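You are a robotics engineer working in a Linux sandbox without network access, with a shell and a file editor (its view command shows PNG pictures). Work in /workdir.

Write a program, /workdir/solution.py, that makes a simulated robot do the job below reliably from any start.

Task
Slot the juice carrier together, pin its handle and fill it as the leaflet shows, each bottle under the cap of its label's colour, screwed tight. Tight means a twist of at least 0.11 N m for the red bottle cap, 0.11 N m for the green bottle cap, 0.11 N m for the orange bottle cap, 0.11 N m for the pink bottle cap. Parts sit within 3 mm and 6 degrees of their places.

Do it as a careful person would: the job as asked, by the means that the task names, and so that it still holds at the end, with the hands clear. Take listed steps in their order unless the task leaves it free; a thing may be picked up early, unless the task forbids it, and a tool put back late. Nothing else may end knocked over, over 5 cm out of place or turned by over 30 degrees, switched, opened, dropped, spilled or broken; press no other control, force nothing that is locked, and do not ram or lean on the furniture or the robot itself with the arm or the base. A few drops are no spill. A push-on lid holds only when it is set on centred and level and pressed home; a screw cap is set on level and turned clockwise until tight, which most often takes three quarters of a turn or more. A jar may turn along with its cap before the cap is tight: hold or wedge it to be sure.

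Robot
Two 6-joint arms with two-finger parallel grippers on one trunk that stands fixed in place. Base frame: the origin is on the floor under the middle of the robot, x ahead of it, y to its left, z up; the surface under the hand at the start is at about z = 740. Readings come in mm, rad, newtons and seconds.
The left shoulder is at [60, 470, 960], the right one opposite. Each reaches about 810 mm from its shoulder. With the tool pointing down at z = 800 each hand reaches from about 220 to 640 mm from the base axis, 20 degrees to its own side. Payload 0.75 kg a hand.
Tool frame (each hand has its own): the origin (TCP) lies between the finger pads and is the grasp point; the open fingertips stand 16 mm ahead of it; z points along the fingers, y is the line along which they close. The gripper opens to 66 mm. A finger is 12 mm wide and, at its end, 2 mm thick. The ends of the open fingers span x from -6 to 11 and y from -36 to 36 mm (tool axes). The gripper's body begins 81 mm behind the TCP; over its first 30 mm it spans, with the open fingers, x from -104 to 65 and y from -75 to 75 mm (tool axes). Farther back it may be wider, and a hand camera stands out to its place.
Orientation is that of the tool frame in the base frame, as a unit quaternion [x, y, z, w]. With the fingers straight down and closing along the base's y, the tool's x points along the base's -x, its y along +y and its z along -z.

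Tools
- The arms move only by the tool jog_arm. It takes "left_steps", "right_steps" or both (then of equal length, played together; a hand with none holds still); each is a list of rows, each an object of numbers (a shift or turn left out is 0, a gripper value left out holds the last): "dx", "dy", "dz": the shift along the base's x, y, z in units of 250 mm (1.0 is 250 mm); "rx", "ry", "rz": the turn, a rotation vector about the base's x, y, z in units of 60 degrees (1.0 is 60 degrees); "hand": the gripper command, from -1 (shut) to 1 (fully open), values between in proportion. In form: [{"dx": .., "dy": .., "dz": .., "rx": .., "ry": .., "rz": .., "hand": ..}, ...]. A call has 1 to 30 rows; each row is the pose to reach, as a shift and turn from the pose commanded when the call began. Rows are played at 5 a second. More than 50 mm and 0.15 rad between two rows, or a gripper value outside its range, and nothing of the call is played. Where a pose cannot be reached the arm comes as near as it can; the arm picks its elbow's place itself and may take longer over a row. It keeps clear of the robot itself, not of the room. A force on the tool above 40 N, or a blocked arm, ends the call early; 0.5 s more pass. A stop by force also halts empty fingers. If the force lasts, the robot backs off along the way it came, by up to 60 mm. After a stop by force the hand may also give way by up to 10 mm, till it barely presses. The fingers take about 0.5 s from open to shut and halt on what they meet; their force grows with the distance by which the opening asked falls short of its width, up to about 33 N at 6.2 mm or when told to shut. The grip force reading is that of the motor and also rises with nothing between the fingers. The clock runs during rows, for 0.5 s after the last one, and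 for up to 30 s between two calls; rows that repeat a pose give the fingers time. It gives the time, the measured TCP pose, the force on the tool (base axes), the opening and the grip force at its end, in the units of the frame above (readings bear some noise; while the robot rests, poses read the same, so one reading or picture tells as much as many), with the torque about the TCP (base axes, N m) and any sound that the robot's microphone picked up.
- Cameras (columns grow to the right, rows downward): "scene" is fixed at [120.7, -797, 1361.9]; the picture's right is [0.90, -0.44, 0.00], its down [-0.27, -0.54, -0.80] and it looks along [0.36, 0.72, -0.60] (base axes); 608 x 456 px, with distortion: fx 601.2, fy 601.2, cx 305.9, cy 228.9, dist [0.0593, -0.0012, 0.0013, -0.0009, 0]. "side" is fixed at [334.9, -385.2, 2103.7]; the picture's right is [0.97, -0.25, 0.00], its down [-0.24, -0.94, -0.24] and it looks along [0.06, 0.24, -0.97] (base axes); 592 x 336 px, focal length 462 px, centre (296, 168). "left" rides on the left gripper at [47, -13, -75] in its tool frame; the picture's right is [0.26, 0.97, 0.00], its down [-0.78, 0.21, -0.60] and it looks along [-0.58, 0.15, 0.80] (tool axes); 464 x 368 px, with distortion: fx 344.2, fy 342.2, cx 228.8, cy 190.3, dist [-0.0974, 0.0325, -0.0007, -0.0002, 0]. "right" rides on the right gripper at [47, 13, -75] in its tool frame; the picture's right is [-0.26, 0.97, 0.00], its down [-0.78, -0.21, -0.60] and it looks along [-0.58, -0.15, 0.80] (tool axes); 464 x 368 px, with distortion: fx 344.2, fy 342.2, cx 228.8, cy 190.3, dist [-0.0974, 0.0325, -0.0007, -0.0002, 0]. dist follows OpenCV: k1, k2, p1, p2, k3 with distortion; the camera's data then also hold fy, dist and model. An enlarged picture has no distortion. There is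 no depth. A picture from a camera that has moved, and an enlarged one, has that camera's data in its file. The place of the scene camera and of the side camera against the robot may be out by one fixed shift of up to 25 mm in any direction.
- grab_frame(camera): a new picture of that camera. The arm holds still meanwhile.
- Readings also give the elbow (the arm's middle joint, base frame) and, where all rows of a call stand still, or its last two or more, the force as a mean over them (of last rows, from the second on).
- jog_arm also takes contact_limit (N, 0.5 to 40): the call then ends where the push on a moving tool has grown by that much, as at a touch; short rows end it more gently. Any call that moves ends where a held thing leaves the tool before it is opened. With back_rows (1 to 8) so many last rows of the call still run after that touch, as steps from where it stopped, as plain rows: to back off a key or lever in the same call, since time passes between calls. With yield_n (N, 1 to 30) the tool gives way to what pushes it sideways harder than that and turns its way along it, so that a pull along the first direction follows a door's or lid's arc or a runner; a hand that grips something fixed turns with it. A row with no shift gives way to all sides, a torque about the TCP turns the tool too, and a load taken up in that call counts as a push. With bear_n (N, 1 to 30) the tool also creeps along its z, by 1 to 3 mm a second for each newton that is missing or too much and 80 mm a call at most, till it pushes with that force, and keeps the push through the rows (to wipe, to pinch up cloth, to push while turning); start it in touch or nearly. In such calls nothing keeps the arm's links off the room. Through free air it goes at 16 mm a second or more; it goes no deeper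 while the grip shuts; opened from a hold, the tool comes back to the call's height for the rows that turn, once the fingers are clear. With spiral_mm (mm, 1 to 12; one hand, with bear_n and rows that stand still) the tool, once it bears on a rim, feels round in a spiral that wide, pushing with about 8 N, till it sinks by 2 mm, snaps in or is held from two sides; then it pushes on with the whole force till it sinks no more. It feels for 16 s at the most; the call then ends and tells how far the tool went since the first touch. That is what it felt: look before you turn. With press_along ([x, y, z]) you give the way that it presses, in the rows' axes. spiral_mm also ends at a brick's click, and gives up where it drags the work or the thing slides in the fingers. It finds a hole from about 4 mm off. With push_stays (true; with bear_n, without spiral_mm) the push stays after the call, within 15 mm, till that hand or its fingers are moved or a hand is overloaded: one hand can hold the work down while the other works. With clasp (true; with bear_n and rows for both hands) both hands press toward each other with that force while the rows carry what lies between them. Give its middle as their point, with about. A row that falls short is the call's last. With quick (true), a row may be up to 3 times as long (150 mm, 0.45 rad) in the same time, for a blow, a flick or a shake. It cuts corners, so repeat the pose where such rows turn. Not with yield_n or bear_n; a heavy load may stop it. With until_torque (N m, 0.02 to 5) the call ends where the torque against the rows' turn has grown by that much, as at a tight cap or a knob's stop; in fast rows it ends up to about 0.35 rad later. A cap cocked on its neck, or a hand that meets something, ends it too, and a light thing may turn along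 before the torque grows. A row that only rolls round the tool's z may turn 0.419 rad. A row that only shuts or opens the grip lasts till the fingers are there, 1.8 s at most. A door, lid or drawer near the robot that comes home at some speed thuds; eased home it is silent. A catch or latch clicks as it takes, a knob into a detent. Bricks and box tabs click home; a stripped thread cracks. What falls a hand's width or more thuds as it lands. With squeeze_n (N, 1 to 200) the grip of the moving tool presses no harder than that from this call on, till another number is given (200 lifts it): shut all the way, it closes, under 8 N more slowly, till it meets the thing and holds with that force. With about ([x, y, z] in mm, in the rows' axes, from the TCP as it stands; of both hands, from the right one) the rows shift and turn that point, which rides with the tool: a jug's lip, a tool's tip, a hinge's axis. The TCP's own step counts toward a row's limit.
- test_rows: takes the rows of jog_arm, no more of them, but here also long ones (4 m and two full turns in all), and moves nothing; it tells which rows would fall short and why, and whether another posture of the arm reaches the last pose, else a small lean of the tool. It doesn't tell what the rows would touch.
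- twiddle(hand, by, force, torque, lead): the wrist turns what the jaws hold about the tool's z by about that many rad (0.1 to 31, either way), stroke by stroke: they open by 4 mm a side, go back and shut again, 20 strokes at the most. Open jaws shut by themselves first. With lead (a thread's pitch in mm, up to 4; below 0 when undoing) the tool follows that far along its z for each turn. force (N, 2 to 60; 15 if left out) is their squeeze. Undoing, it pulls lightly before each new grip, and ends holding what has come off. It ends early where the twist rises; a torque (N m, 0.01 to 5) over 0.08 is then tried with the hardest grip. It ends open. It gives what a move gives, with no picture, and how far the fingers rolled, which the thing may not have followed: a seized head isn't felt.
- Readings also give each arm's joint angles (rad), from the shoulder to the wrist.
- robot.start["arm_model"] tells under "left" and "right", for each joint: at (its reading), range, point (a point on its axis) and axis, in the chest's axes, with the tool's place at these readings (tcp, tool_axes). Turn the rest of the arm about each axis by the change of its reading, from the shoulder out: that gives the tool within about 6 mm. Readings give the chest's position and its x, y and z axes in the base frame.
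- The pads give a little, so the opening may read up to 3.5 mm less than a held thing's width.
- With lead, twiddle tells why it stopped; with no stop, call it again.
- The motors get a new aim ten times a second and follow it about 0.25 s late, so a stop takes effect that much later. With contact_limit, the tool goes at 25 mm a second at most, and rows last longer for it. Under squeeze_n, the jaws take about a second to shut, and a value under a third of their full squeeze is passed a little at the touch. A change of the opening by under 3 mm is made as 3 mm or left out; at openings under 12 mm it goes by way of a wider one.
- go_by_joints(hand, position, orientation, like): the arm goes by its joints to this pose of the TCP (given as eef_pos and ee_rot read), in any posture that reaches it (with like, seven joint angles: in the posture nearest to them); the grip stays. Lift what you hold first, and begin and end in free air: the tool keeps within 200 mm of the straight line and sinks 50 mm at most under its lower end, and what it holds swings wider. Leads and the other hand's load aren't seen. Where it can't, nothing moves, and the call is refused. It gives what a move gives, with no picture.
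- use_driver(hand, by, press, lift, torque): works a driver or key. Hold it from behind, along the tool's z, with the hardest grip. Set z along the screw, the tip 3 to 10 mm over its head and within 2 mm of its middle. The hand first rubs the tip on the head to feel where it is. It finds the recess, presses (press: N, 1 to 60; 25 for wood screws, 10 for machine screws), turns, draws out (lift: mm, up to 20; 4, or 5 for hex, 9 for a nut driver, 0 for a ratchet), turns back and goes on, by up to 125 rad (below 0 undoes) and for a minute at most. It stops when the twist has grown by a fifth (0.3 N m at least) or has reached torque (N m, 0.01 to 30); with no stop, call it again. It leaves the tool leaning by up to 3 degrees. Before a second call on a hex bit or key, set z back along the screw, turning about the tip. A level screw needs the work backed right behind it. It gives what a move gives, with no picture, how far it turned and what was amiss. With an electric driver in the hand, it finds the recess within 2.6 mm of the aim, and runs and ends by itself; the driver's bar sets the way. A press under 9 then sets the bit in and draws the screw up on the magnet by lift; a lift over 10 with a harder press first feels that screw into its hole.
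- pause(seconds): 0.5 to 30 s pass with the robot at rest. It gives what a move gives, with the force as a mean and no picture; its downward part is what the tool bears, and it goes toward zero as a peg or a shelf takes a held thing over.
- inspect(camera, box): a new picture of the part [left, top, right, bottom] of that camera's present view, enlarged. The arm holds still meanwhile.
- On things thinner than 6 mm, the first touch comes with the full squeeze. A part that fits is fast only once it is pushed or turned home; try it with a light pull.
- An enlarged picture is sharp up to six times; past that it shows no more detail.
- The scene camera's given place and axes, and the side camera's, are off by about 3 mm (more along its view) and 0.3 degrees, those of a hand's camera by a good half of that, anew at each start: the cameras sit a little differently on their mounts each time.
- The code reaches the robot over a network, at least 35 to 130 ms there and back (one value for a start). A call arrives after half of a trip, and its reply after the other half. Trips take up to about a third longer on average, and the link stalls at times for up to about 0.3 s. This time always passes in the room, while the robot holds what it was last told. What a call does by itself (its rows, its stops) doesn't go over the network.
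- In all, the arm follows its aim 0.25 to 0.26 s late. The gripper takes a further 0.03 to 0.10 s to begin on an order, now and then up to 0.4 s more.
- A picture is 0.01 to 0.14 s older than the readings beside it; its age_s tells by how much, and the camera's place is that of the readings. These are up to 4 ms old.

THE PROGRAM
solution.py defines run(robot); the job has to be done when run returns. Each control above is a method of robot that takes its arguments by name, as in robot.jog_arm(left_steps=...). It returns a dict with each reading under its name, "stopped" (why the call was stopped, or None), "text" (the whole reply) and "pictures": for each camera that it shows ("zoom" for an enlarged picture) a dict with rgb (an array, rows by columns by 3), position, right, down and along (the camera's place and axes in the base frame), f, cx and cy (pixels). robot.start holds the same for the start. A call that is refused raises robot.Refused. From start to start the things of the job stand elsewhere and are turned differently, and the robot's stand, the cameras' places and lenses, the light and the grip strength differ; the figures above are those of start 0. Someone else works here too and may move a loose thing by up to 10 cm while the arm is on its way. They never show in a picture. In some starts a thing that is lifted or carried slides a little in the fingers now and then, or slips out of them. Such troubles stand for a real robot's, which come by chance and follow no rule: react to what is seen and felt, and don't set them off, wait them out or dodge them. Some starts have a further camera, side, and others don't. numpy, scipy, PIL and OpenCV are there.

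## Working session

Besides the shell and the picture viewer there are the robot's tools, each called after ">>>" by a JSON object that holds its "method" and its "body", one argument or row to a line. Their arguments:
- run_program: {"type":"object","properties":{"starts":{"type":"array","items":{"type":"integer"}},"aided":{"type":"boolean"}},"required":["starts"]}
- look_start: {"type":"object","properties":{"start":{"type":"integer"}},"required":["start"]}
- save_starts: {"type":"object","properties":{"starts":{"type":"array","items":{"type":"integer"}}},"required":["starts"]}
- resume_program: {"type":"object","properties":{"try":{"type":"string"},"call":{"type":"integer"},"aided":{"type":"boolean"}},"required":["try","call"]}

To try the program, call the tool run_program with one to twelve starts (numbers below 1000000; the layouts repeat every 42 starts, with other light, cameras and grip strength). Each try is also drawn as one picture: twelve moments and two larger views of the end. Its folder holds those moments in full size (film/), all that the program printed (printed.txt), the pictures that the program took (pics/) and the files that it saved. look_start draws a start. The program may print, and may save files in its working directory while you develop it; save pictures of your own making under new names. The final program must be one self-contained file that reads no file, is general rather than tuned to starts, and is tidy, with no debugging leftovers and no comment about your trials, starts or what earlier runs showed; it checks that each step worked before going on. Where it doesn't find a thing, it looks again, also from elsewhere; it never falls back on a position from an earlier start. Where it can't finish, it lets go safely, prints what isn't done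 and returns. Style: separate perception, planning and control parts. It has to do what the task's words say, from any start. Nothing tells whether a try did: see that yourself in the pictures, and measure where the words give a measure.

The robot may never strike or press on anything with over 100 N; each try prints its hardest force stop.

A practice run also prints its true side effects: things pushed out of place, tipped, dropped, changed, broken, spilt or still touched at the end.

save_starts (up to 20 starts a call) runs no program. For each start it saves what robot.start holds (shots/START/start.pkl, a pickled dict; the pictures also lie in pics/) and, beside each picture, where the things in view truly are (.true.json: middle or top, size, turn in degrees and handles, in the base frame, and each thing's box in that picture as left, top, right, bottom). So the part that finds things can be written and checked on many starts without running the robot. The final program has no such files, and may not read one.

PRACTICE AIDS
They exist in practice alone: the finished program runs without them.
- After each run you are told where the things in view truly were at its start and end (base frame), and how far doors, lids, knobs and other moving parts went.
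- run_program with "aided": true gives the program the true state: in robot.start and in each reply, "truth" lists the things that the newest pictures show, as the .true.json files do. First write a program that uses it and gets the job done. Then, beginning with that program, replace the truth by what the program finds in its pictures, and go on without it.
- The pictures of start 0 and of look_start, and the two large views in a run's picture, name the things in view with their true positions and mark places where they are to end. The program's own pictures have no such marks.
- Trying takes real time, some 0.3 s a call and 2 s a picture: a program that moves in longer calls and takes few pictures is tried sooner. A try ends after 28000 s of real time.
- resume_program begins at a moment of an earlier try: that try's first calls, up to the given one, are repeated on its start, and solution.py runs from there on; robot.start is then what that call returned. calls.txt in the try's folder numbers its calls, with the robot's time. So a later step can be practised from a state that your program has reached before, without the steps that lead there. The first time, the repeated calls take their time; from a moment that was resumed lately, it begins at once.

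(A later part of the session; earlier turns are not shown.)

```bash
cd /workdir; sed -n 1,340p src/e_plan.py
```

```text
from d_find import *
# ======================================================================== planning

PAD = 2.0               # tool x of the middle of the finger pads
TIP = 16.0              # tool z of the fingertips
APPROACH = 45.0         # length of the last straight stretch to a grasp
ROOM = 5.0              # what the hand keeps between itself and loose things
BLOCKED = 4.0           # cost of having to move a loose thing out of the way
THICKNESS = {'cross': 6, 'side': 6, 'handle': 6, 'pin': 16, 'bottle': 26, 'cap': 30, 'floor': 2 * FORK_Y}


class Scene:
    """What stands on the table, as last seen."""

    def __init__(self, things, front, left):
        self.things, self.front, self.left = things, front, left
        # Only as far as the things of the job stand is the table known to be bare.
        self.right = min(thing.T[1, 3] for thing in things if thing.kind not in ('stranger', 'leaflet')) - 20
        self.carrier = things[0]
        self.cargo = []

    def only(self, things):
        """The same table with other things on it."""
        scene = copy.copy(self)
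        scene.things = things
        return scene

    def all(self, *kinds):
        return [thing for thing in self.things if thing.kind in kinds]

    def fixed(self, but=()):
        return solids([thing for thing in self.things if not thing.loose], but)

    def loose(self, but=()):
        return [thing for thing in self.things if thing.loose and thing not in but]

    def solids(self, but=()):
        return solids(self.things, but)

    def move_carrier(self, T):
        for thing in self.cargo:
            thing.T = T @ inv(self.carrier.T) @ thing.T
        self.carrier.T = T

    def move(self, thing, T):
        if thing is self.carrier:
            self.move_carrier(T)
        thing.T = T

    def load(self, thing):
        """Notes that a thing is now in the carrier and goes where that goes."""
        thing.loose = False
        self.cargo.append(thing)

    def unload(self, thing):
        thing.loose = thing.kind in LOOSE
        self.cargo = [other for other in self.cargo if other is not thing]

    def build_in(self, thing, place):
        """Makes a thing that is home a part of the carrier."""
        self.things.remove(thing)
        self.cargo.remove(thing)
        self.carrier.shape = self.carrier.shape.plus(thing.shape, place)

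    def first(self, kind, colour=None):
        return next(thing for thing in self.things if (thing.kind, thing.colour) == (kind, colour))


def clearance(parts, poses, obstacles, enough=20.0):
    """Least distance from obstacles of solids that ride at each of the poses, up to enough."""
    shape, poses = poses.shape[:-2], poses.reshape(-1, 4, 4)
    R, p = poses[:, :3, :3], poses[:, :3, 3]
    least = np.full(len(poses), float(enough))
    for part in parts:
        centres = R @ part.centre + p
        for obstacle in obstacles:
            near = np.flatnonzero((obstacle.distance(centres) < part.radius + enough) & (least > -3))
            if not len(near):
                continue
            normals = obstacle.planes[:, :3] @ R[near]
            offsets = (p[near] @ obstacle.planes[:, :3].T + obstacle.planes[:, 3])[..., None]
            close = (normals @ part.corners.T + offsets).min(2).max(1) < least[near]
            near, normals, offsets = near[close], normals[close], offsets[close]
            edges = (normals @ part.points.T + offsets).max(1).min(1) - part.growth
            corners = part.distance((obstacle.corners - p[near, None]) @ R[near]).min(1) - obstacle.growth
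            least[near] = np.minimum(least[near], np.minimum(edges, corners))
    return least.reshape(shape)


def height_of(parts, poses):
    """How far the lowest corner of the solids is above the table."""
    return np.min([(poses[..., 2, :3] @ part.corners.T).min(-1) - part.growth for part in parts], 0) \
        + poses[..., 2, 3] - TABLE


def risk(chain, poses, width, fixed, loose):
    """Cost of having the gripper at each pose: strain, narrow gaps, and loose things in the way."""
    parts = gripper(width)
    cost = np.where(height_of(parts, poses) > 1, chain.strain(poses), np.inf)
    ok = np.isfinite(cost)
    room, elbow_room = clearance(parts, poses[ok], fixed, 12), clearance(parts, poses[ok], loose, 15)
    cost[ok] += np.where(room > -1, 2 * np.exp(-room / 2.5), np.inf) + BLOCKED * np.exp((ROOM - elbow_room).clip(None, 0) / 2.5)
    return cost


def in_the_way(sweeps, things):
    """The things that the hand comes too near to; a sweep is an opening of the fingers and a row of tool poses."""
    return [thing for thing in things
            if any(clearance(gripper(width), poses, thing.hulls(), ROOM).min() < ROOM for width, poses in sweeps)]


def swept_by(sweeps):
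    return [hull.moved(T) for width, poses in sweeps for hull in gripper(width) for T in poses[::max(2, len(poses) // 4)]]


def grip_at(point, tilt, flip, beyond, azimuth=0.0):
    """Tool pose, in a thing's frame, with the pads on a point and the fingertips somewhat beyond it."""
    return shift(point) @ pointing(azimuth, tilt * DEG, flip * np.pi) @ shift(-PAD, 0, beyond - TIP)


def grips(kind):
    """The ways to hold a kind of thing, and their costs.  The fingers close along the thing's y."""
    points, tilts, beyond = {
        'cross': ([(s, 0, WALL - 9) for s in (-26, 26)], (0, 10, 20, 30, 40), 9),
        'side': ([(s, 0, WALL - 7) for s in (-32, -25, -18)], (0, 15, 25, 30, 35, 40), 7),
        'handle': ([(s, 0, HANDLE_TOP - 9) for s in (-22, 0)], (0, 15, 30, 45), 12),
        'pin': ([(0, 0, 2)], (-30, -15, 0, 15, 30, 45), 5),
        'bottle': ([(0, 0, BOTTLE_TOP - 7)], (0, 12, 20, 28, 36, 45), 6),
        'cap': ([(0, 0, 9)], (0, 12, 20, 28, 36, 45), 5)}[kind]
    options = list(itertools.product(points, tilts, (0, 1)))
    return (np.array([grip_at(point, tilt, flip, beyond) for point, tilt, flip in options]),
            np.array([(tilt / 42) ** 2 + (point[0] / 70) ** 2 + .15 * flip for point, tilt, flip in options]))


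def likenesses(kind):
    """The turns about its upright axis that leave a thing the same."""
    count = 16 if kind in ROUND else 1 if kind == 'pin' else 2
    return np.array([spin(Z * 2 * np.pi * k / count) for k in range(count)])


class Berth:
    """Where a thing is to go and the way there.

    Stations are (distance, pose of the thing against its goal), from the goal outward.
    The thing may be let go at the first few of them.  Nearer than the mouth, it may touch.
    """

    def __init__(self, goals, stations, stops=1, mouth=0.0, costs=0.0):
        self.goals, self.costs = np.reshape(goals, (-1, 4, 4)), np.ravel(costs)
        self.distances, self.offsets = np.array([d for d, _ in stations]), np.array([T for _, T in stations])
        self.stops, self.mouth = stops, mouth
        self.grips = None           # the only grips that will do, where it matters

    @staticmethod
    def from_above(goals, heights, **options):
        return Berth(goals, [(height, shift(0, 0, height)) for height in heights], **options)

    def offset(self, distance):
        k = np.clip(np.searchsorted(self.distances, distance) - 1, 0, len(self.distances) - 2)
        near, far = self.distances[k:k + 2]
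        return between(self.offsets[k], self.offsets[k + 1], (distance - near) / (far - near))


def berth_for(kind, host, place):
    """The berth of a part at its place in the carrier, or of a cap on its bottle."""
    goal = host @ place
    if kind == 'pin':
        goal = goal @ shift(-PIN_SHORT, 0, 0) @ rolled(place, PIN_ROLL)
        berth = Berth(goal, [(d, shift(-d, 0, 0)) for d in (0, 7, 14, 23)], mouth=PIN_SHAFT - PIN_SHORT)
        berth.grips = PIN_GRIP[None], np.zeros(1)
        return berth
    mouth = 8 if kind in ('cross', 'cap') else WALL
    heights = {'side': (0, 6, 12, 17, 30, 45)}.get(kind, (0, mouth / 2, mouth)) + (mouth + 13,)
    return Berth.from_above(goal, heights, stops=4 if kind == 'side' else 1, mouth=mouth)


Transfer = collections.namedtuple('Transfer', 'cost side grip likeness opening lean goal turn short sweeps')


def approaches(kind):
    """Openings of the fingers round a thing, sideways leans that keep them off its neighbours, and their costs."""
    plain = [(THICKNESS[kind] + play, 0.0, cost) for play, cost in ((16, 0), (10, .15), (6, .4))]
    leans = {'side': [(12, 6, .7)], 'pin': [(28, 12, .8), (28, 24, 1.4)]}.get(kind, [])
    return plain + [(width, way * lean * DEG, cost) for width, lean, cost in leans for way in (-1, 1)]


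def leaning(kind, angle):
    """A lean of the hand about the upper edge of a side board, or about a pin."""
    if kind == 'pin':
        return shift(0, 0, 7 * abs(angle)) @ spin(X * angle)
    return shift(0, 0, WALL - 10) @ spin(X * angle) @ shift(0, 0, 10 - WALL)


def pick_path(tools):
    return np.array([tools @ shift(0, 0, -back) for back in (0, 15, 30, APPROACH)] + [shift(0, 0, 25) @ tools])


def pick_costs(scene, chain, thing, holds):
    """For each likeness of a thing and each grip: the cost of taking it, and the approach for that."""
    frames = (thing.T @ likenesses(thing.kind))[:, None]
    fixed, loose = scene.fixed([thing]), solids(scene.loose([thing]))
    costs = np.array([risk(chain, pick_path(frames @ leaning(thing.kind, lean) @ holds), width, fixed, loose).max(0)
                      + extra for width, lean, extra in approaches(thing.kind)])
    return costs.min(0), costs.argmin(0)


def ease(scene, chains, thing):
    """The least cost of taking a thing."""
    holds, costs = grips(thing.kind)
    return min((pick_costs(scene, chain, thing, holds)[0] + costs).min() for chain in chains.values())


def plan_transfer(scene, chains, thing, berth, held=None):
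    """The best way to take a thing to a berth in one grip, which may be one that holds it already; or None."""
    holds, hold_costs = berth.grips or grips(thing.kind) if held is None else (held[None], np.zeros(1))
    turns = likenesses(thing.kind)
    stations = (berth.goals[:, None] @ berth.offsets[:, None, None] @ turns).reshape(len(berth.offsets), -1, 4, 4)
    goal_costs = np.repeat(berth.costs + np.zeros(len(berth.goals)), len(turns))
    release = THICKNESS[thing.kind] + 6
    fixed, loose = scene.fixed([thing]), scene.loose([thing])
    best = None
    for side, chain in chains.items():
        picks, ways = pick_costs(scene, chain, thing, holds) if held is None else np.zeros((2, 1, 1), int)
        for g in np.argsort(picks.min(0) + hold_costs):
            k = picks[:, g].argmin()
            if not picks[k, g] + hold_costs[g] < (best.cost if best else np.inf):
                break
            path = stations @ holds[g]
            carrying = risk(chain, path, THICKNESS[thing.kind], fixed, solids(loose))
            costs = np.maximum(np.maximum.accumulate(carrying[::-1])[::-1][:berth.stops],
                               risk(chain, pick_path(path[:berth.stops])[:3], release, fixed, solids(loose)).max(0))
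            costs = costs + .05 * berth.distances[:berth.stops, None] + goal_costs
            stop, j = np.unravel_index(costs.argmin(), costs.shape)
            cost = picks[k, g] + hold_costs[g] + costs[stop, j]
            if cost < (best.cost if best else np.inf):
                opening, lean, _ = approaches(thing.kind)[ways[k, g]]
                tool = thing.T @ turns[k] @ leaning(thing.kind, lean) @ holds[g]
                sweeps = [(opening, pick_path(tool)), (release, path[stop:, j]), (release, pick_path(path[stop, j]))]
                best = Transfer(cost, side, holds[g], turns[k], opening, lean, berth.goals[j // len(turns)],
                                turns[j % len(turns)], berth.distances[stop], sweeps)
    return best


def plan_parking(scene, chains, thing, takers, keep_out=(), sweeps=(), grip=None, count=10):
    """A berth on free parts of the table from where one of the takers can fetch a thing with ease."""
    is_pin = thing.kind == 'pin'
    places = grid((scene.front + 40, 700), (scene.right, scene.left - 45), 14, np.arange(12 if is_pin else 1) * np.pi / 6)
    poses = np.array([flat(*place, TABLE + 8 * is_pin) for place in places])
    middles = (poses @ [12 * is_pin, 0, 0, 1])[:, :3]
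    room = np.full(len(places), np.inf)
    for hulls, spare in [(keep_out, 10)] + [(other.hulls(), 18) for other in scene.things if other is not thing]:
        for hull in hulls:
            tall = 18 * (hull.corners[:, 2].max() > TABLE + 45) + 10 * (thing.kind == 'bottle')
            for z in (10, 45):
                room = np.minimum(room, hull.distance(middles * [1, 1, 0] + (TABLE + z) * Z) - 20 - spare - tall)
    for hull in swept_by(sweeps):
        for z in np.arange(10, thing.shape.corners[:, 2].max() + 15, 20):
            room = np.minimum(room, hull.distance(middles * [1, 1, 0] + (TABLE + z) * Z) - 38)
    places, poses, middles, room = (values[room > 0] for values in (places, poses, middles, room))
    holds, turns = grips(thing.kind)[0], likenesses(thing.kind)[::2]
    fixed, loose = scene.fixed([thing]) + list(keep_out), solids(scene.loose([thing]))
    givers = [(chain, holds[np.isfinite(pick_costs(scene, chain, thing, holds)[0]).any(0)]) for chain in chains.values()]
    giving = np.min([chain.strain(poses[:, None, None] @ turns[::2, None] @ usable[::3]).min((1, 2), initial=np.inf)
                     for chain, usable in givers], 0)
    tools = poses[:, None] @ turns @ (holds[4] if grip is None else grip)
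    taking = np.min([chains[side].strain(tools).min(1) for side in takers], 0)
    costs = giving + taking + np.exp(-room / 20) + np.linalg.norm(middles - thing.T[:3, 3], axis=1) / 600
    rows = np.argsort(costs)[:min(400, np.isfinite(costs).sum())]
    costs[rows] += np.min([risk(chains[side], tools[rows], THICKNESS[thing.kind] + 10, fixed, loose).min(1)
                           for side in takers], 0) - taking[rows]
    found = peaks(places[rows], 1 / costs[rows], 0, 20, count)
    goals = [flat(*place, TABLE + 8 * is_pin) for place, _ in found]
    return goals and Berth.from_above(goals, (0, 15, 35), costs=[1 / score for _, score in found])


Reach = collections.namedtuple('Reach', 'cost side choice sweeps')


def plan_reach(scene, chains, paths, widths, costs, but=()):
    """The best of several ways, each a row of tool poses with the fingers that wide, and its arm; or None."""
    fixed, loose, best = scene.fixed(but), scene.loose(but), None
    for side, chain in chains.items():
        totals = costs + np.max([risk(chain, paths[:, k], width, fixed, solids(loose))
                                 for k, width in enumerate(widths)], 0)
        if totals.min() < (best.cost if best else np.inf):
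            best = Reach(totals.min(), side, totals.argmin(), [(max(widths), paths[totals.argmin()])])
    return best


def tap_paths(board):
    """Ways to bring the shut fingertips down on the higher end of a board."""
    x = 26 * np.sign(board.T[2, 0] + 1e-9) * (board.kind == 'cross' or abs(board.T[2, 0]) > DEG)
    top = apply(board.T, [x, 0, HANDLE_TOP if board.kind == 'handle' else WALL])
    options = list(itertools.product((-1, 1), (0, 15, 30), (0, 1)))
    tools = np.array([grip_at(top, tilt, flip, 0, yaw_of(board.T) + way * np.pi / 2) for way, tilt, flip in options])
    return (np.array([[shift(0, 0, height) @ tool for height in (40, 15, 0)] for tool in tools]),
            np.array([(tilt / 25) ** 2 for _, tilt, _ in options]))


# ------------------------------------------------------------------------ pins

PIN_SHORT = 13.0        # how far a pin still sticks out when the hand lets it go
PIN_ROLL = 19 * DEG     # the roll that keeps the fingers clear of the boards meanwhile
PIN_GRIP = grip_at((-2, 0, 3), 10, 0, 5)
PIN_SPAN = 2 * FORK_Y + PIN_HEAD        # over the fork and the head of a pin that is home
SQUEEZES = [(20, 0), (30, 0), (42, 0), (30, 1), (42, 1)]       # tilt and flip of the tool


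def rolled(place, angle):
    """A roll of a pin that leans the hand on it away from the middle of the carrier."""
    return spin(X * np.sign(place[0, 3]) * angle)


def squeezing(place, choice, middle, above):
    """Tool pose against the carrier with the fingers astride fork and pin, their tips above its axis."""
    tilt, flip = SQUEEZES[choice]
    return grip_at((place[0, 3], middle, PIN_Z), tilt, flip, -above, np.pi * (place[0, 3] > 0))


def squeeze_paths(place):
    """Ways to squeeze a pin home, against the carrier: paths, widths and costs."""
    paths = [[squeezing(place, choice, middle, above) for middle, above in ((-18, APPROACH), (-18, 20), (-18, 0), (-10, 4))]
             for choice in range(len(SQUEEZES))]
    return np.array(paths), (66, 66, 66, 52), np.array([(tilt / 45) ** 2 + .15 * flip for tilt, flip in SQUEEZES])


def square_paths(place):
    """The way to roll a pin that is home by its head, against the carrier: paths, widths and costs."""
    path = [place @ rolled(place, roll) @ grip_at((-2, 0, 3), 10, 0, 3) @ shift(0, 0, -back)
            for roll, back in ((PIN_ROLL, APPROACH), (PIN_ROLL, 15), (PIN_ROLL, 0), (2 * DEG, 0), (2 * DEG, 20))]
    return np.array([path]), (24, 24, 24, 17, 17), np.zeros(1)


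# ------------------------------------------------------------------------ caps

Stroke = collections.namedtuple('Stroke', 'cost side rim top start sweep')
CAP_SET = BOTTLE_TOP - 8        # height of a cap's rim above its bottle's foot when it is set on
CAP_DOWN = BOTTLE_TOP - 10      # and when it is screwed down
THREAD = 2.75 / (2 * np.pi)     # mm that it sinks per rad
RIM_OPENING, TOP_OPENING = 37.0, 22.0
```

```bash
cd /workdir; sed -n 341,700p src/e_plan.py
```

```text
def rim_grip(tilt, flip):
    return grip_at((0, 0, 8), tilt, flip, 8)


def top_grip(tilt, flip):
    """The lower corners of the fingertips on a cap's top."""
    return grip_at((4, 0, CAP_TOP + 6 * np.sin(tilt * DEG)), tilt, flip, 0)


def plan_strokes(scene, chains, bottle, cap):
    """The grips and the clockwise sweep with which a cap is best screwed down in its cell, or None."""
    step = 5 * DEG
    yaws = np.arange(72) * -step
    frames = np.array([flat(*bottle.T[:2, 3], yaw, bottle.T[2, 3] + CAP_DOWN) for yaw in yaws])
    fixed, loose = scene.fixed([bottle, cap]), solids(scene.loose([bottle, cap]))
    best = None
    for side, tilt, flip in itertools.product(chains, (16, 22, 28, 34), (0, 1)):
        tools = frames @ rim_grip(tilt, flip)
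        costs = np.maximum(risk(chains[side], tools, RIM_OPENING, fixed, loose),
                           chains[side].strain(tools @ shift(0, 0, -APPROACH)))
        rolls = chains[side].solve(tools)[:, 5]
        for length in range(4, 15):
            windows = (np.arange(72)[:, None] + np.arange(length + 1)) % 72
            total = costs[windows].max(1) + 12 / length + (tilt / 35) ** 2 + .2 * flip
            total[~(np.ptp(rolls[windows], axis=1) < 2.5)] = np.inf
            if total.min() < (best.cost if best else np.inf):
                best = Stroke(total.min(), side, rim_grip(tilt, flip), top_grip(tilt, flip), yaws[total.argmin()],
                              length * step)
    return best


# ------------------------------------------------------------------------ where to work

def job_cost(scene, chains, sites, options):
    """For each site, the least cost of a job; an option is (side, tool poses against the carrier, cost)."""
    best = np.full(len(sites), np.inf)
    corners = np.vstack([hull.corners for hull in PALM])
    walls = [thing.hulls()[0] for thing in scene.all('stand', 'leaflet')]
    for side, tools, cost in sorted(options, key=lambda option: option[2]):
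        rows = np.flatnonzero(best > cost + .05)
        costs = cost + chains[side].strain(sites[rows, None] @ tools).max(1)
        rows, costs = rows[costs < best[rows]], costs[costs < best[rows]]
        points = np.vstack([apply(T, corners) for T in tools]) @ sites[rows, :3, :3].swapaxes(1, 2)
        room = np.min([wall.distance(points + sites[rows, None, :3, 3]).min(1) for wall in walls], 0)
        best[rows] = np.minimum(best[rows], costs + np.where(room > 4, 2 * np.exp(-room / 8), np.inf))
    return best


def board_options(scene, chains, board, place):
    holds, costs = grips(board.kind)
    berth = berth_for(board.kind, np.eye(4), place)
    options = []
    for side, chain in chains.items():
        picks = pick_costs(scene, chain, board, holds)[0].min(0) + costs
        options += [(side, berth.goals[0] @ turn @ berth.offsets[[0, -1]] @ holds[g], picks[g] - picks.min())
                    for g in np.argsort(picks)[:10] if np.isfinite(picks[g]) for turn in likenesses(board.kind)]
    return options


def fetching(scene, chains, side, thing):
    """Cost of getting a thing into one hand, to which the other one may have to pass it."""
    grip = PIN_GRIP if thing.kind == 'pin' else grips(thing.kind)[0][6]
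    tools = pick_path(thing.T @ likenesses(thing.kind) @ grip)
    if not thing.loose or np.isfinite(chains[side].strain(tools).max(0)).any():
        return 0.0
    return .8 if plan_parking(scene, chains, thing, [side], grip=grip, count=1) else 3.0


def pin_options(scene, chains, place):
    """The three jobs at a pin: starting it, squeezing it home, and rolling it square."""
    berth = berth_for('pin', np.eye(4), place)
    jobs = [[(side, berth.goals[0] @ berth.offsets[[0, -1]] @ PIN_GRIP,
              min(fetching(scene, chains, side, pin) for pin in scene.all('pin'))) for side in SIDES]]
    for paths, _, costs in (squeeze_paths(place), square_paths(place)):
        jobs.append([(side, path[[0, -2]], cost - costs.min()) for side in SIDES for path, cost in zip(paths, costs)])
    return jobs


def cell_options(scene, chains, colour):
    """The job at a cell: the ends of a stroke on its cap."""
    options = []
    for side in chains:
        handed = sum(fetching(scene, chains, side, scene.first(kind, colour)) for kind in ROUND)
        for tilt, flip in itertools.product((22, 34), (0, 1)):
            ends = [CELLS[colour] @ flat(0, 0, yaw * DEG, CAP_SET + up) @ rim_grip(tilt, flip)
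                    for yaw, up in ((-24, 0), (24, 0), (0, 60))]
            options.append((side, np.array(ends), handed + (tilt - 22) / 25 + .2 * flip))
    return options


def jobs_ahead(scene, chains):
    """What is left to do at the carrier, in groups of jobs that are done at one site."""
    boards, groups = scene.all(*BOARDS), []
    if boards:
        things, jobs = [thing for thing in scene.things if not thing.loose], []
        for board, (_, place) in zip(boards, BOARD_PLACES[-len(boards):]):
            if board not in scene.cargo:
                jobs.append(board_options(scene.only(things), chains, board, place))
            things.remove(board)
        groups.append(jobs)
    groups += [pin_options(scene, chains, place) for place in PIN_PLACES[2 - len(scene.all('pin')):]]
    return groups + [[cell_options(scene, chains, colour) for colour in CELLS]]


def footprint(margin):
    return [block((-102 - margin, 102 + margin), (-68 - margin, 68 + margin), (0, 60), 12)]


def site_room(scene, sites):
    """Distance of the carrier at each site from the things that have to stay and from the table's edges."""
    corners = footprint(0)[0].corners @ sites[..., :3, :3].swapaxes(-1, -2) + sites[..., None, :3, 3]
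    edges = np.minimum(corners[..., 0].min(-1) - scene.front, scene.left - corners[..., 1].max(-1))
    return np.minimum(edges, clearance(footprint(0), sites, solids(scene.all('rack', 'leaflet', 'stranger')), 30))


def crowding(scene, sites, margin):
    """For each loose thing, at which sites it would be in the way."""
    return {thing: clearance(footprint(0), sites, thing.hulls(), 80) < (margin if thing.kind == 'bottle' else 10)
            for thing in scene.loose()}


def trapped(scene, chains, site):
    """The loose things that would be hard to take beside the finished carrier at a site."""
    bare = scene.only(scene.all('rack', 'leaflet', 'stranger', 'stand'))
    beside = scene.only(bare.things + [Thing('carrier', site)])
    near = [thing for thing in scene.loose() if clearance(footprint(0), site, thing.hulls(), 90) < 90]
    return [thing for thing in near if ease(beside, chains, thing) > ease(bare, chains, thing) + 1.2]


def rank_sites(scene, chains, now, later, margin, leave=False, count=8):
    """Some sites for the carrier, the best first; the present one is among them unless it has to be left.

    The jobs of now have to be within reach.  Each group of later jobs had better be, or it costs another move.
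    """
    here = scene.carrier.T
    places = grid((scene.front + 75, 560), (-260, 200), 16, yaw_of(here) + np.arange(24) * 15 * DEG)
    sites = np.array([flat(*place) for place in places])
    sites = np.concatenate([[here], sites[site_room(scene, sites) > 13]])
    costs = np.zeros(len(sites))
    for options in now:
        costs += job_cost(scene, chains, sites, options)
        sites, costs = sites[np.isfinite(costs)], costs[np.isfinite(costs)]
    for group in later:
        extra = np.minimum(sum(job_cost(scene, chains, sites, options) for options in group), 99)
        costs += np.minimum(extra - extra.min(initial=.6 * len(group)), 1.5)
    shifts = np.linalg.norm(sites[:, :3, 3] - here[:3, 3], axis=1)
    turns = np.abs(wrap(np.arctan2(sites[:, 1, 0], sites[:, 0, 0]) - yaw_of(here)))
    moves = 1.3 + shifts / 250 + turns / 1.5 + .7 * sum(crowding(scene, sites, margin).values())
    costs += np.where(shifts + turns > 1e-6, moves, 0)
    ranking = []
    for k in np.argsort(costs):
        if len(ranking) < count and not any(alike(sites[k], site, 30, 20) for site, _ in ranking + [(here, 0)] * leave):
            ranking.append((sites[k], costs[k]))
    stuck = {thing: .7 if np.isfinite(ease(scene, chains, thing)) else 5 for thing in scene.loose()}
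    ranking.sort(key=lambda entry: entry[1] + sum(stuck[thing] for thing in trapped(scene, chains, entry[0])))
    return [site for site, _ in ranking]


Drag = collections.namedtuple('Drag', 'cost side grip opening sites blockers sweeps')


def carrier_grips(scene):
    """Grips on the handle once that is in, or else on a fork: poses against the carrier, costs, and opening."""
    if scene.all('handle'):
        options = list(itertools.product((-FORK_X, FORK_X), range(4), (0, 20, 35, 48), (0, 1)))
        holds = np.array([grip_at((x, 0, FORK_TOP - 11), tilt, flip, 9, k * np.pi / 2) for x, k, tilt, flip in options])
        costs, width = np.array([(tilt / 50) ** 2 + .2 * (k % 2) + .15 * flip for _, k, tilt, flip in options]), 38
    else:
        holds, costs = grips('handle')
        holds, costs = np.concatenate(HANDLE_PLACE @ likenesses('handle')[:, None] @ holds), np.tile(costs, 2)
        width = 20
    room = clearance(gripper(width), pick_path(scene.carrier.T @ holds)[:4], solids([scene.carrier] + scene.cargo))
    return holds[room.min(0) > 1], costs[room.min(0) > 1], width


def drag_ways(here, site):
    """Ways over the table from one site to another, each as poses at most 12 mm and 6 degrees apart."""
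    start = np.r_[here[:2, 3], yaw_of(here)]
    change = np.r_[site[:2, 3] - here[:2, 3], wrap(yaw_of(site) - yaw_of(here))]
    detours = [(0, 0)] + [(r * np.cos(a), r * np.sin(a)) for r in (35, 70) for a in np.arange(8) * np.pi / 4]
    for (first, last), detour in itertools.product(((.5, .5), (0, 0), (1, 1), (.2, .8)), detours):
        vias = [start + np.r_[change[:2] * share + detour, change[2] * turned]
                for share, turned in ((first, .5 * (first == .5)), (last, 1 - .5 * (first == .5)))]
        corners = [start] + vias + [start + change]
        legs = [np.linspace(a, b, int(np.ceil(np.abs((b - a) / [9, 9, .1]).max())) + 1)[1:]
                for a, b in zip(corners, corners[1:])]
        yield np.array([flat(*place) for place in np.vstack([[start]] + legs)])


def plan_drag(scene, chains, site, margin):
    """A drag of the carrier to a site, or as far towards it as one grip goes; None where there is no way."""
    holds, hold_costs, width = carrier_grips(scene)
    ways = []
    for sites in drag_ways(scene.carrier.T, site):
        room = site_room(scene, sites)
        if (room > np.minimum(room[0] - 1 + np.arange(len(sites)), 9)).all():
            passing, ending = crowding(scene, sites, 14), crowding(scene, site, margin)
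            blockers = [thing for thing in passing if passing[thing].any() or ending[thing]]
            ways.append((len(sites) / 25 + .7 * len(blockers), sites, blockers))
    best = None
    fixed, loose = scene.fixed([scene.carrier] + scene.cargo), scene.loose()
    for way_cost, sites, blockers in sorted(ways, key=lambda way: way[0])[:4 * bool(len(holds))]:
        rest = [thing for thing in loose if thing not in blockers]
        for side, chain in chains.items():
            tools = sites[:, None] @ holds
            costs = risk(chain, tools, width, fixed, solids(rest))
            costs[0] = risk(chain, pick_path(tools[0]), width, fixed, solids(rest)).max(0)
            costs[1:][~(np.abs(np.diff(chain.solve(tools), axis=0)).max(-1) < .5)] = np.inf
            undone = 1 - np.arange(len(sites)) / max(len(sites) - 1, 1)
            costs = np.maximum.accumulate(costs) + hold_costs + way_cost + (2 * (undone > 0) + 6 * undone)[:, None]
            costs[:min(4, len(sites) - 1)] = np.inf
            end, g = np.unravel_index(costs.argmin(), costs.shape)
            if costs[end, g] < (best.cost if best else np.inf):
                sweeps = [(width, pick_path(tools[0, g])), (width, tools[:end + 1, g])]
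                best = Drag(costs[end, g], side, holds[g], width, sites[:end + 1], blockers + in_the_way(sweeps, rest), sweeps)
    return best


# ------------------------------------------------------------------------ routes and viewpoints

def raised(chain, q, height):
    """Joints with the tool higher up, and nearer to the shoulder if need be."""
    T = chain.tool(q)
    inward = unit((chain.shoulder - T[:3, 3]) * [1, 1, 0])
    for back in (0, 20, 45, 80):
        higher = shift(Z * height + inward * back) @ T
        if np.isfinite(chain.strain(higher)) and np.abs(chain.solve(higher) - q).max() < 1.2:
            return chain.solve(higher)
    return q


def joint_line(chain, a, b, step):
    """Joint angles from a (left out) to b, with the tool moving by about a step or less between them."""
    sweep = np.abs(b - a) @ [450, 450, 400, 150, 200, 100]
    tools = [chain.tool(q) for q in np.linspace(a, b, int(sweep / 150) + 2)]
    longest = max(max(gap(A, B), 260 * np.linalg.norm(untwist(inv(A) @ B)[3:])) for A, B in zip(tools, tools[1:]))
    return np.linspace(a, b, int(longest * (len(tools) - 1) / step) + 2)[1:]


def plan_route(chain, start, end, parts, obstacles, rest):
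    """Corners, in joint angles, of a way that keeps the solids of the hand clear; None if there is none."""
    lifts = [(0, 0), (30, 30), (70, 0), (0, 70), (70, 70), (130, 50), (50, 130), (130, 130), (200, 120), (120, 200)]
    ways = [[raised(chain, start, a), raised(chain, end, b)] for a, b in lifts]
    ways += [[raised(chain, start, h), raised(chain, (start + end) / 2, 2 * h), raised(chain, end, h)] for h in (50, 110)]
    ways += [[raised(chain, start, h), rest, raised(chain, end, h)] for h in (0, 70, 150)]
    best, best_slack = None, -12
    for vias in ways:
        corners = [start]
        for q in vias + [end]:
            if np.abs(q - corners[-1]).max() > 1e-6:
                corners.append(q)
        line = [start] + [q for a, b in zip(corners, corners[1:]) for q in joint_line(chain, a, b, 14)]
        poses = np.array([chain.tool(q) for q in line])
        room = np.minimum(clearance(parts, poses, obstacles, 22), height_of(parts, poses))
        travel = np.r_[0, np.cumsum(np.linalg.norm(np.diff(poses[:, :3, 3], axis=0), axis=1))]
        need = np.minimum(np.minimum(room[0] + .15 * travel, room[-1] + .15 * (travel[-1] - travel)) - 1.5, 20)
        slack = (room - need).min()
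        if slack >= 0:
            return corners[1:]
        if slack > best_slack and room.min() > min(room[0], room[-1], 5) - 2:
            best, best_slack = corners[1:], slack
    return best


def viewpoints(chain, target, distances, obstacles):
    """Tool poses, well within reach and clear of things, from which the hand's camera sees a point; their strain."""
    outward = np.arctan2(*(target - chain.shoulder)[1::-1])
    poses = np.array([chain.looking_at(target, outward + azimuth * DEG, tilt * DEG, distance, roll * DEG)
                      for azimuth in range(-100, 101, 20) for tilt in (-30, -12, 6, 24, 42)
                      for distance in distances for roll in (-45, 0, 45)])
    poses = poses[(chain.strain(poses) < .9) & (height_of(gripper(66), poses) > 45)]
    poses = poses[clearance(gripper(66), poses, obstacles, 35) >= 35]
    return poses, chain.strain(poses)


def plan_view(chain, target, points, radius, obstacles, sights=()):
    """The tool pose from which most of the points are seen, across the lines of sight that there are already."""
    poses, strain = viewpoints(chain, target, max(3.2 * radius, 200) * np.array([1, 1.35, 1.8]), obstacles)
    eyes = (poses @ chain.mount)[:, :3, 3]
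    near = [hull for hull in obstacles if hull.distance(target) < 450]
    worth = np.exp(-.4 * strain) * np.linalg.norm(eyes - target, axis=1) ** -.4
    for sight in sights:
        worth *= .25 + np.linalg.norm(np.cross(unit(target - eyes), sight), axis=1)
    best, best_worth = None, 0
    for k in np.argsort(-worth)[:120]:
        if worth[k] > best_worth:
            seen = worth[k] * np.mean(~hidden(points, eyes[k], near)) ** 1.5
            if seen > best_worth:
                best, best_worth = poses[k], seen
    return best


def plan_calibration(chain, target, count):
    """Joint angles, as unlike each other as can be, from which the hand's camera sees a point from well above."""
    poses, _ = viewpoints(chain, target, (290, 360, 430), [])
    poses = poses[(height_of(gripper(66), poses) > 185) & (poses[:, 0, 3] < 560)]
    joints, chosen = chain.solve(poses), []
    apart = -np.linalg.norm(joints - joints.mean(0), axis=1)
    while len(chosen) < min(count, len(joints)):
        chosen.append(joints[apart.argmax()])
        apart = np.min([np.linalg.norm((joints - q) * [2, 2, 1.5, 1, 1, .5], axis=1) for q in chosen], 0)
    return chosen


def takers_of(scene, chains, thing, berth):
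    """The arms that reach a berth."""
    holds = (berth.grips or grips(thing.kind))[0]
    tools = (berth.goals[0] @ berth.offsets[[0, -1], None] @ likenesses(thing.kind))[:, :, None] @ holds
    costs = {side: risk(chain, tools, THICKNESS[thing.kind], scene.fixed([thing]), []).max(0).min()
             for side, chain in chains.items()}
    return [side for side in chains if costs[side] < min(costs.values()) + 1]


def plan_rest(chain, eyes):
    """Joint angles of the folded arm that least hide the table from the fixed cameras."""
    points = np.c_[grid((250, 600), (-350, 300), 50)[:, :2], np.full(8 * 14, TABLE + 20)]
    postures = [np.array([waist, -.75, 2.26, 0, 1.41, 0]) for waist in (.4, 0, .8, -.5, 1.2, -1)]
    covered = [sum(hidden(points, eye, arm_solids(chain, q, 66)).sum() for eye in eyes) + 2 * k
               for k, q in enumerate(postures)]
    return postures[np.argmin(covered)]
```

```bash
cd /workdir; cat src/f_control.py
```

```text
from e_plan import *
# ======================================================================== control


class Trouble(Exception):
    """A step did not work out."""


class OutOfReach(Trouble):
    """A step cannot be done where the carrier stands."""


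class Missing(Trouble):
    """A thing is not where it should be."""

    def __init__(self, thing):
        super().__init__(f'the {thing} is not where it should be')
        self.thing = thing


class Link:
    """The robot and its latest readings."""

    def __init__(self, robot):
        self.robot, self.readings = robot, robot.start

    def ask(self, name, **arguments):
        try:
            return getattr(self.robot, name)(**arguments)
        except self.robot.Refused as refusal:
            raise Trouble(f'the robot refused {name}: {refusal}') from None

    def call(self, name, **arguments):
        self.readings = self.ask(name, **arguments)
        return self.readings

    def picture(self, camera, box=None):
        if box is None:
            return self.ask('grab_frame', camera=camera)['pictures'][camera]
        return self.ask('inspect', camera=camera, box=box)['pictures']['zoom']


class Arm:
    """Moves one arm.  Each joint's command leads its target by what sag and friction take away."""

    SAG = np.array([0, 2.6, 2.2, 11, 8, 0]) * 1e-3              # rad per N m of weight
    PLAY = np.array([1.5, 0, 0, 2.5, 3, 3]) * 1e-3              # rad lost to friction
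    PLAY_GAIN = np.array([0, 1.8, 1.7, 2, 2, 0]) * 1e-3         # and more of it per N m of weight
    SOFTNESS = np.array([4, 5.8, 5.8, 24, 13, 40]) * 1e-3       # rad per N m of load
    FINEST = np.array([.6, .7, .8, 1.5, 1.5, 3]) * 1e-3         # smaller moves are left out
    TRIFLE = np.array([2, 4, 4, 0, 0, 0]) * 1e-3                # smaller moves back are left to other joints

    def __init__(self, link, side, calibration):
        self.link, self.side, self.calibration = link, side, calibration
        self.learnt, self.heading, self.bias = np.zeros((2, 6)), np.zeros(6), np.zeros(6)
        self.target = self.aim = self.rest = self.q
        self.sent = NOMINAL[side].tool(self.aim)
        self.in_step = False                # whether the robot's own aim is known exactly
        self.held, self.in_hand, self.opening = None, None, self.width

    @property
    def chain(self):
        return self.calibration.chains[self.side]

    @property
    def q(self):
        return NOMINAL[self.side].joints_read(self.link.readings, self.side)

    @property
    def T(self):
        return self.chain.tool(self.q)

    @property
    def width(self):
        return self.link.readings[self.side + '_gripper_width']

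    @property
    def twist(self):
        """The moment about the tool's z, friction and all."""
        return self.link.readings[self.side + '_moment'] @ self.T[:3, 2]

    def holds(self, kind):
        """Whether the shut fingers are as far apart as such a thing keeps them."""
        return abs(self.width - THICKNESS[kind] + 1) < 3.5

    def lead(self, q):
        weight = self.chain.weight(q)
        learnt = self.learnt.mean(0) + self.heading * (self.learnt[1] - self.learnt[0]) / 2
        return self.bias - self.SAG * weight + self.heading * (self.PLAY + self.PLAY_GAIN * np.abs(weight)) + learnt

    def jump(self, q):
        """Goes through free air by the robot's own planning, after which its aim is known."""
        aim = q - self.SAG * self.chain.weight(q) + self.learnt.mean(0)
        T = NOMINAL[self.side].tool(aim)
        self.link.call('go_by_joints', hand=self.side, position=T[:3, 3].tolist(),
                       orientation=Rotation.from_matrix(T[:3, :3]).as_quat().tolist(), like=np.insert(q, 2, 0).tolist())
        self.heading, self.bias = np.zeros(6), np.zeros(6)
        self.target, self.aim, self.sent, self.in_step = q, aim, T, True

    def send(self, poses, opening=None, **options):
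        """Plays commanded poses; returns why the robot stopped, if it did."""
        path = []
        for A, B in zip([self.sent] + poses, poses):
            count = int(max(gap(A, B) / 48, np.linalg.norm(untwist(inv(A) @ B)[3:]) / .145)) + 1
            path += [between(A, B, (k + 1) / count) for k in range(count)]
        hand = {} if opening is None else {'hand': float(np.clip(opening / 33 - 1, -1, 1))}
        self.opening = self.opening if opening is None else opening
        for first in range(0, len(path), 30):
            rows = [np.r_[(T[:3, 3] - self.sent[:3, 3]) / 250, rotvec(T[:3, :3] @ self.sent[:3, :3].T) / (60 * DEG)]
                    for T in path[first:first + 30]]
            rows = [dict(zip(('dx', 'dy', 'dz', 'rx', 'ry', 'rz'), row.tolist()), **hand) for row in rows]
            reply = self.link.call('jog_arm', **{self.side + '_steps': rows}, **options)
            self.sent = path[first + len(rows) - 1]
            if reply['stopped']:
                self.target = self.aim = self.q
                self.sent, self.in_step = NOMINAL[self.side].tool(self.aim), False
                self.heading, self.bias = np.zeros(6), .85 * self.SAG * self.chain.weight(self.aim)
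            if self.held and opening is None and not self.holds(self.held.kind):
                lost, self.held = self.held, None
                raise Missing(lost)
            if reply['stopped']:
                return reply['stopped']
        return None

    @property
    def focus(self):
        """The point that matters most, against the tool: the fingertips, or the leading end of what they hold."""
        if not self.held:
            return shift(PAD, 0, TIP - 6)
        return self.in_hand @ shift((PIN_HEAD / 2 + PIN_SHAFT) * (self.held.kind == 'pin'), 0, 0)

    def miss(self, T):
        """How far the focus is from where a tool pose would have it."""
        return (self.T @ self.focus - T @ self.focus)[:3, 3]

    def sparing(self, at, q):
        """Joint angles that do for q without turning a heavy joint back by a trifle, which it does badly."""
        change, frozen = q - at, np.zeros(6, bool)
        for _ in range(3):
            stuck = (change * self.heading < 0) & (np.abs(change) < self.TRIFLE)
            if not stuck.any():
                break
            frozen |= stuck
            J = self.chain.jacobian(q, (self.chain.tool(q) @ self.focus)[:3, 3]) * np.repeat([1, 70], 3)[:, None]
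            change = np.zeros(6)
            change[~frozen] = np.linalg.lstsq(J[:, ~frozen], J @ (q - at), rcond=None)[0]
        return at + change

    def follow(self, joints, free=True, push=0.0, exact=False, **options):
        """Goes through joint angles.  In free air the arm learns from where it ends; in touch it may push."""
        if not np.isfinite(joints).all():
            raise Trouble('a pose is out of reach')
        start = at = self.q if free else self.target
        poses = []
        for q, force in zip(joints, np.zeros((len(joints), 3)) + push):
            q = q if exact else self.sparing(at, q)
            moves = np.abs(q - at) > self.FINEST
            at, self.heading = np.where(moves, q, at), np.where(moves, np.sign(q - at), self.heading)
            self.aim = np.where(moves, q + self.lead(q), self.aim)
            load = self.chain.jacobian(q)[:3].T @ force / 1000
            poses.append(NOMINAL[self.side].tool(self.aim + self.SOFTNESS * load))
        self.target = at
        stopped = self.send(poses, **options)
        if free and not stopped:
            q = self.q
            miss = self.aim - q - self.lead(q)
            share = np.where((q - start) * self.heading > .0015, .7, miss * self.heading > 0)
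            self.learnt[(self.heading > 0).astype(int), np.arange(6)] += share * miss
            self.learnt = self.learnt.clip(-.02, .02)
        return stopped

    def travel(self, corners, step):
        """Goes along straight lines in joint space and slows down towards the end."""
        line = [self.q]
        for q in corners:
            line += list(joint_line(self.chain, line[-1], q, step))
        ending = [line[-1] + share * (line[-2] - line[-1]) for share in (.45, .15, 0, 0)]
        return self.follow(line[1:-1] + ending)

    def glide(self, T, step=10.0, free=True, **options):
        """Goes along a straight line to a tool pose."""
        start = self.T if free else self.chain.tool(self.target)
        count = int(max(gap(start, T), 200 * np.linalg.norm(untwist(inv(start) @ T)[3:])) / step) + 1
        poses = np.array([between(start, T, min(k / count, 1)) for k in range(1, count + 2)])
        return self.follow(self.chain.solve(poses), free, **options)

    def settle(self, T, tolerance=.7, tries=3, across=None):
        """Corrects the pose till the focus is within a tolerance, or only across a direction."""
        for _ in range(tries):
            miss = self.miss(T) if across is None else np.cross(self.miss(T), across)
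            if np.linalg.norm(miss) < tolerance and np.linalg.norm(untwist(inv(T) @ self.T)[3:]) < .9 * DEG:
                break
            self.glide(T)

    def grip(self, opening, squeeze=200):
        return self.send([self.sent] * 3, opening, squeeze_n=squeeze)


class Eyes:
    """Takes pictures and works out where their cameras were and what of the robot they show."""

    def __init__(self, link, arms, calibration):
        self.link, self.arms, self.calibration = link, arms, calibration
        self.wide = {camera: View(picture, camera) for camera, picture in link.readings['pictures'].items()
                     if camera in ('scene', 'side')}

    def posture(self):
        return {side: (arm.q, arm.width) for side, arm in self.arms.items()}

    def place(self, view):
        view.T = self.calibration.camera_pose(view.camera, view.given, view.joints)
        view.doubt = spread(0, 0) if view.camera in SIDES else spread(1.2, .05)
        view.blockers = []
        for side, (q, width) in view.posture.items():
            chain = self.calibration.chains[side]
            if side == view.camera:
                view.blockers += [finger.moved(chain.tool(q)).grown(1) for finger in fingers(width)]
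            else:
                view.blockers += [hull.grown(1.5) for hull in arm_solids(chain, q, width)]
        return view

    def snap(self, camera, box=None):
        view = View(self.link.picture(camera, box), camera, self.arms[camera].q if camera in SIDES else None)
        view.posture = self.posture()
        if camera in self.wide:
            if box is None:
                self.wide[camera] = view
            view.white = self.wide[camera].balance()
        return self.place(view)

    def overview(self):
        return [self.snap(camera) for camera in list(self.wide)]

    def close_ups(self, points, others=(), margin=12.0):
        """Enlarged pictures of points, from each fixed camera that sees a fair part of them."""
        views = []
        for camera, wide in self.wide.items():
            wide.posture = self.posture()
            if self.place(wide).sees(points, others).mean() > .15:
                pixels = wide.pixels(points)
                low, high = pixels.min(0), pixels.max(0)
                half = (high - low) / 2 + margin * wide.scale(points.mean(0))
                half = wide.size * np.clip((half / wide.size).max(), 1 / 12, .5)
                middle = np.clip((low + high) / 2, half, wide.size - half)
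                views.append(self.snap(camera, [int(v) for v in np.r_[middle - half, middle + half]]))
        return views
```

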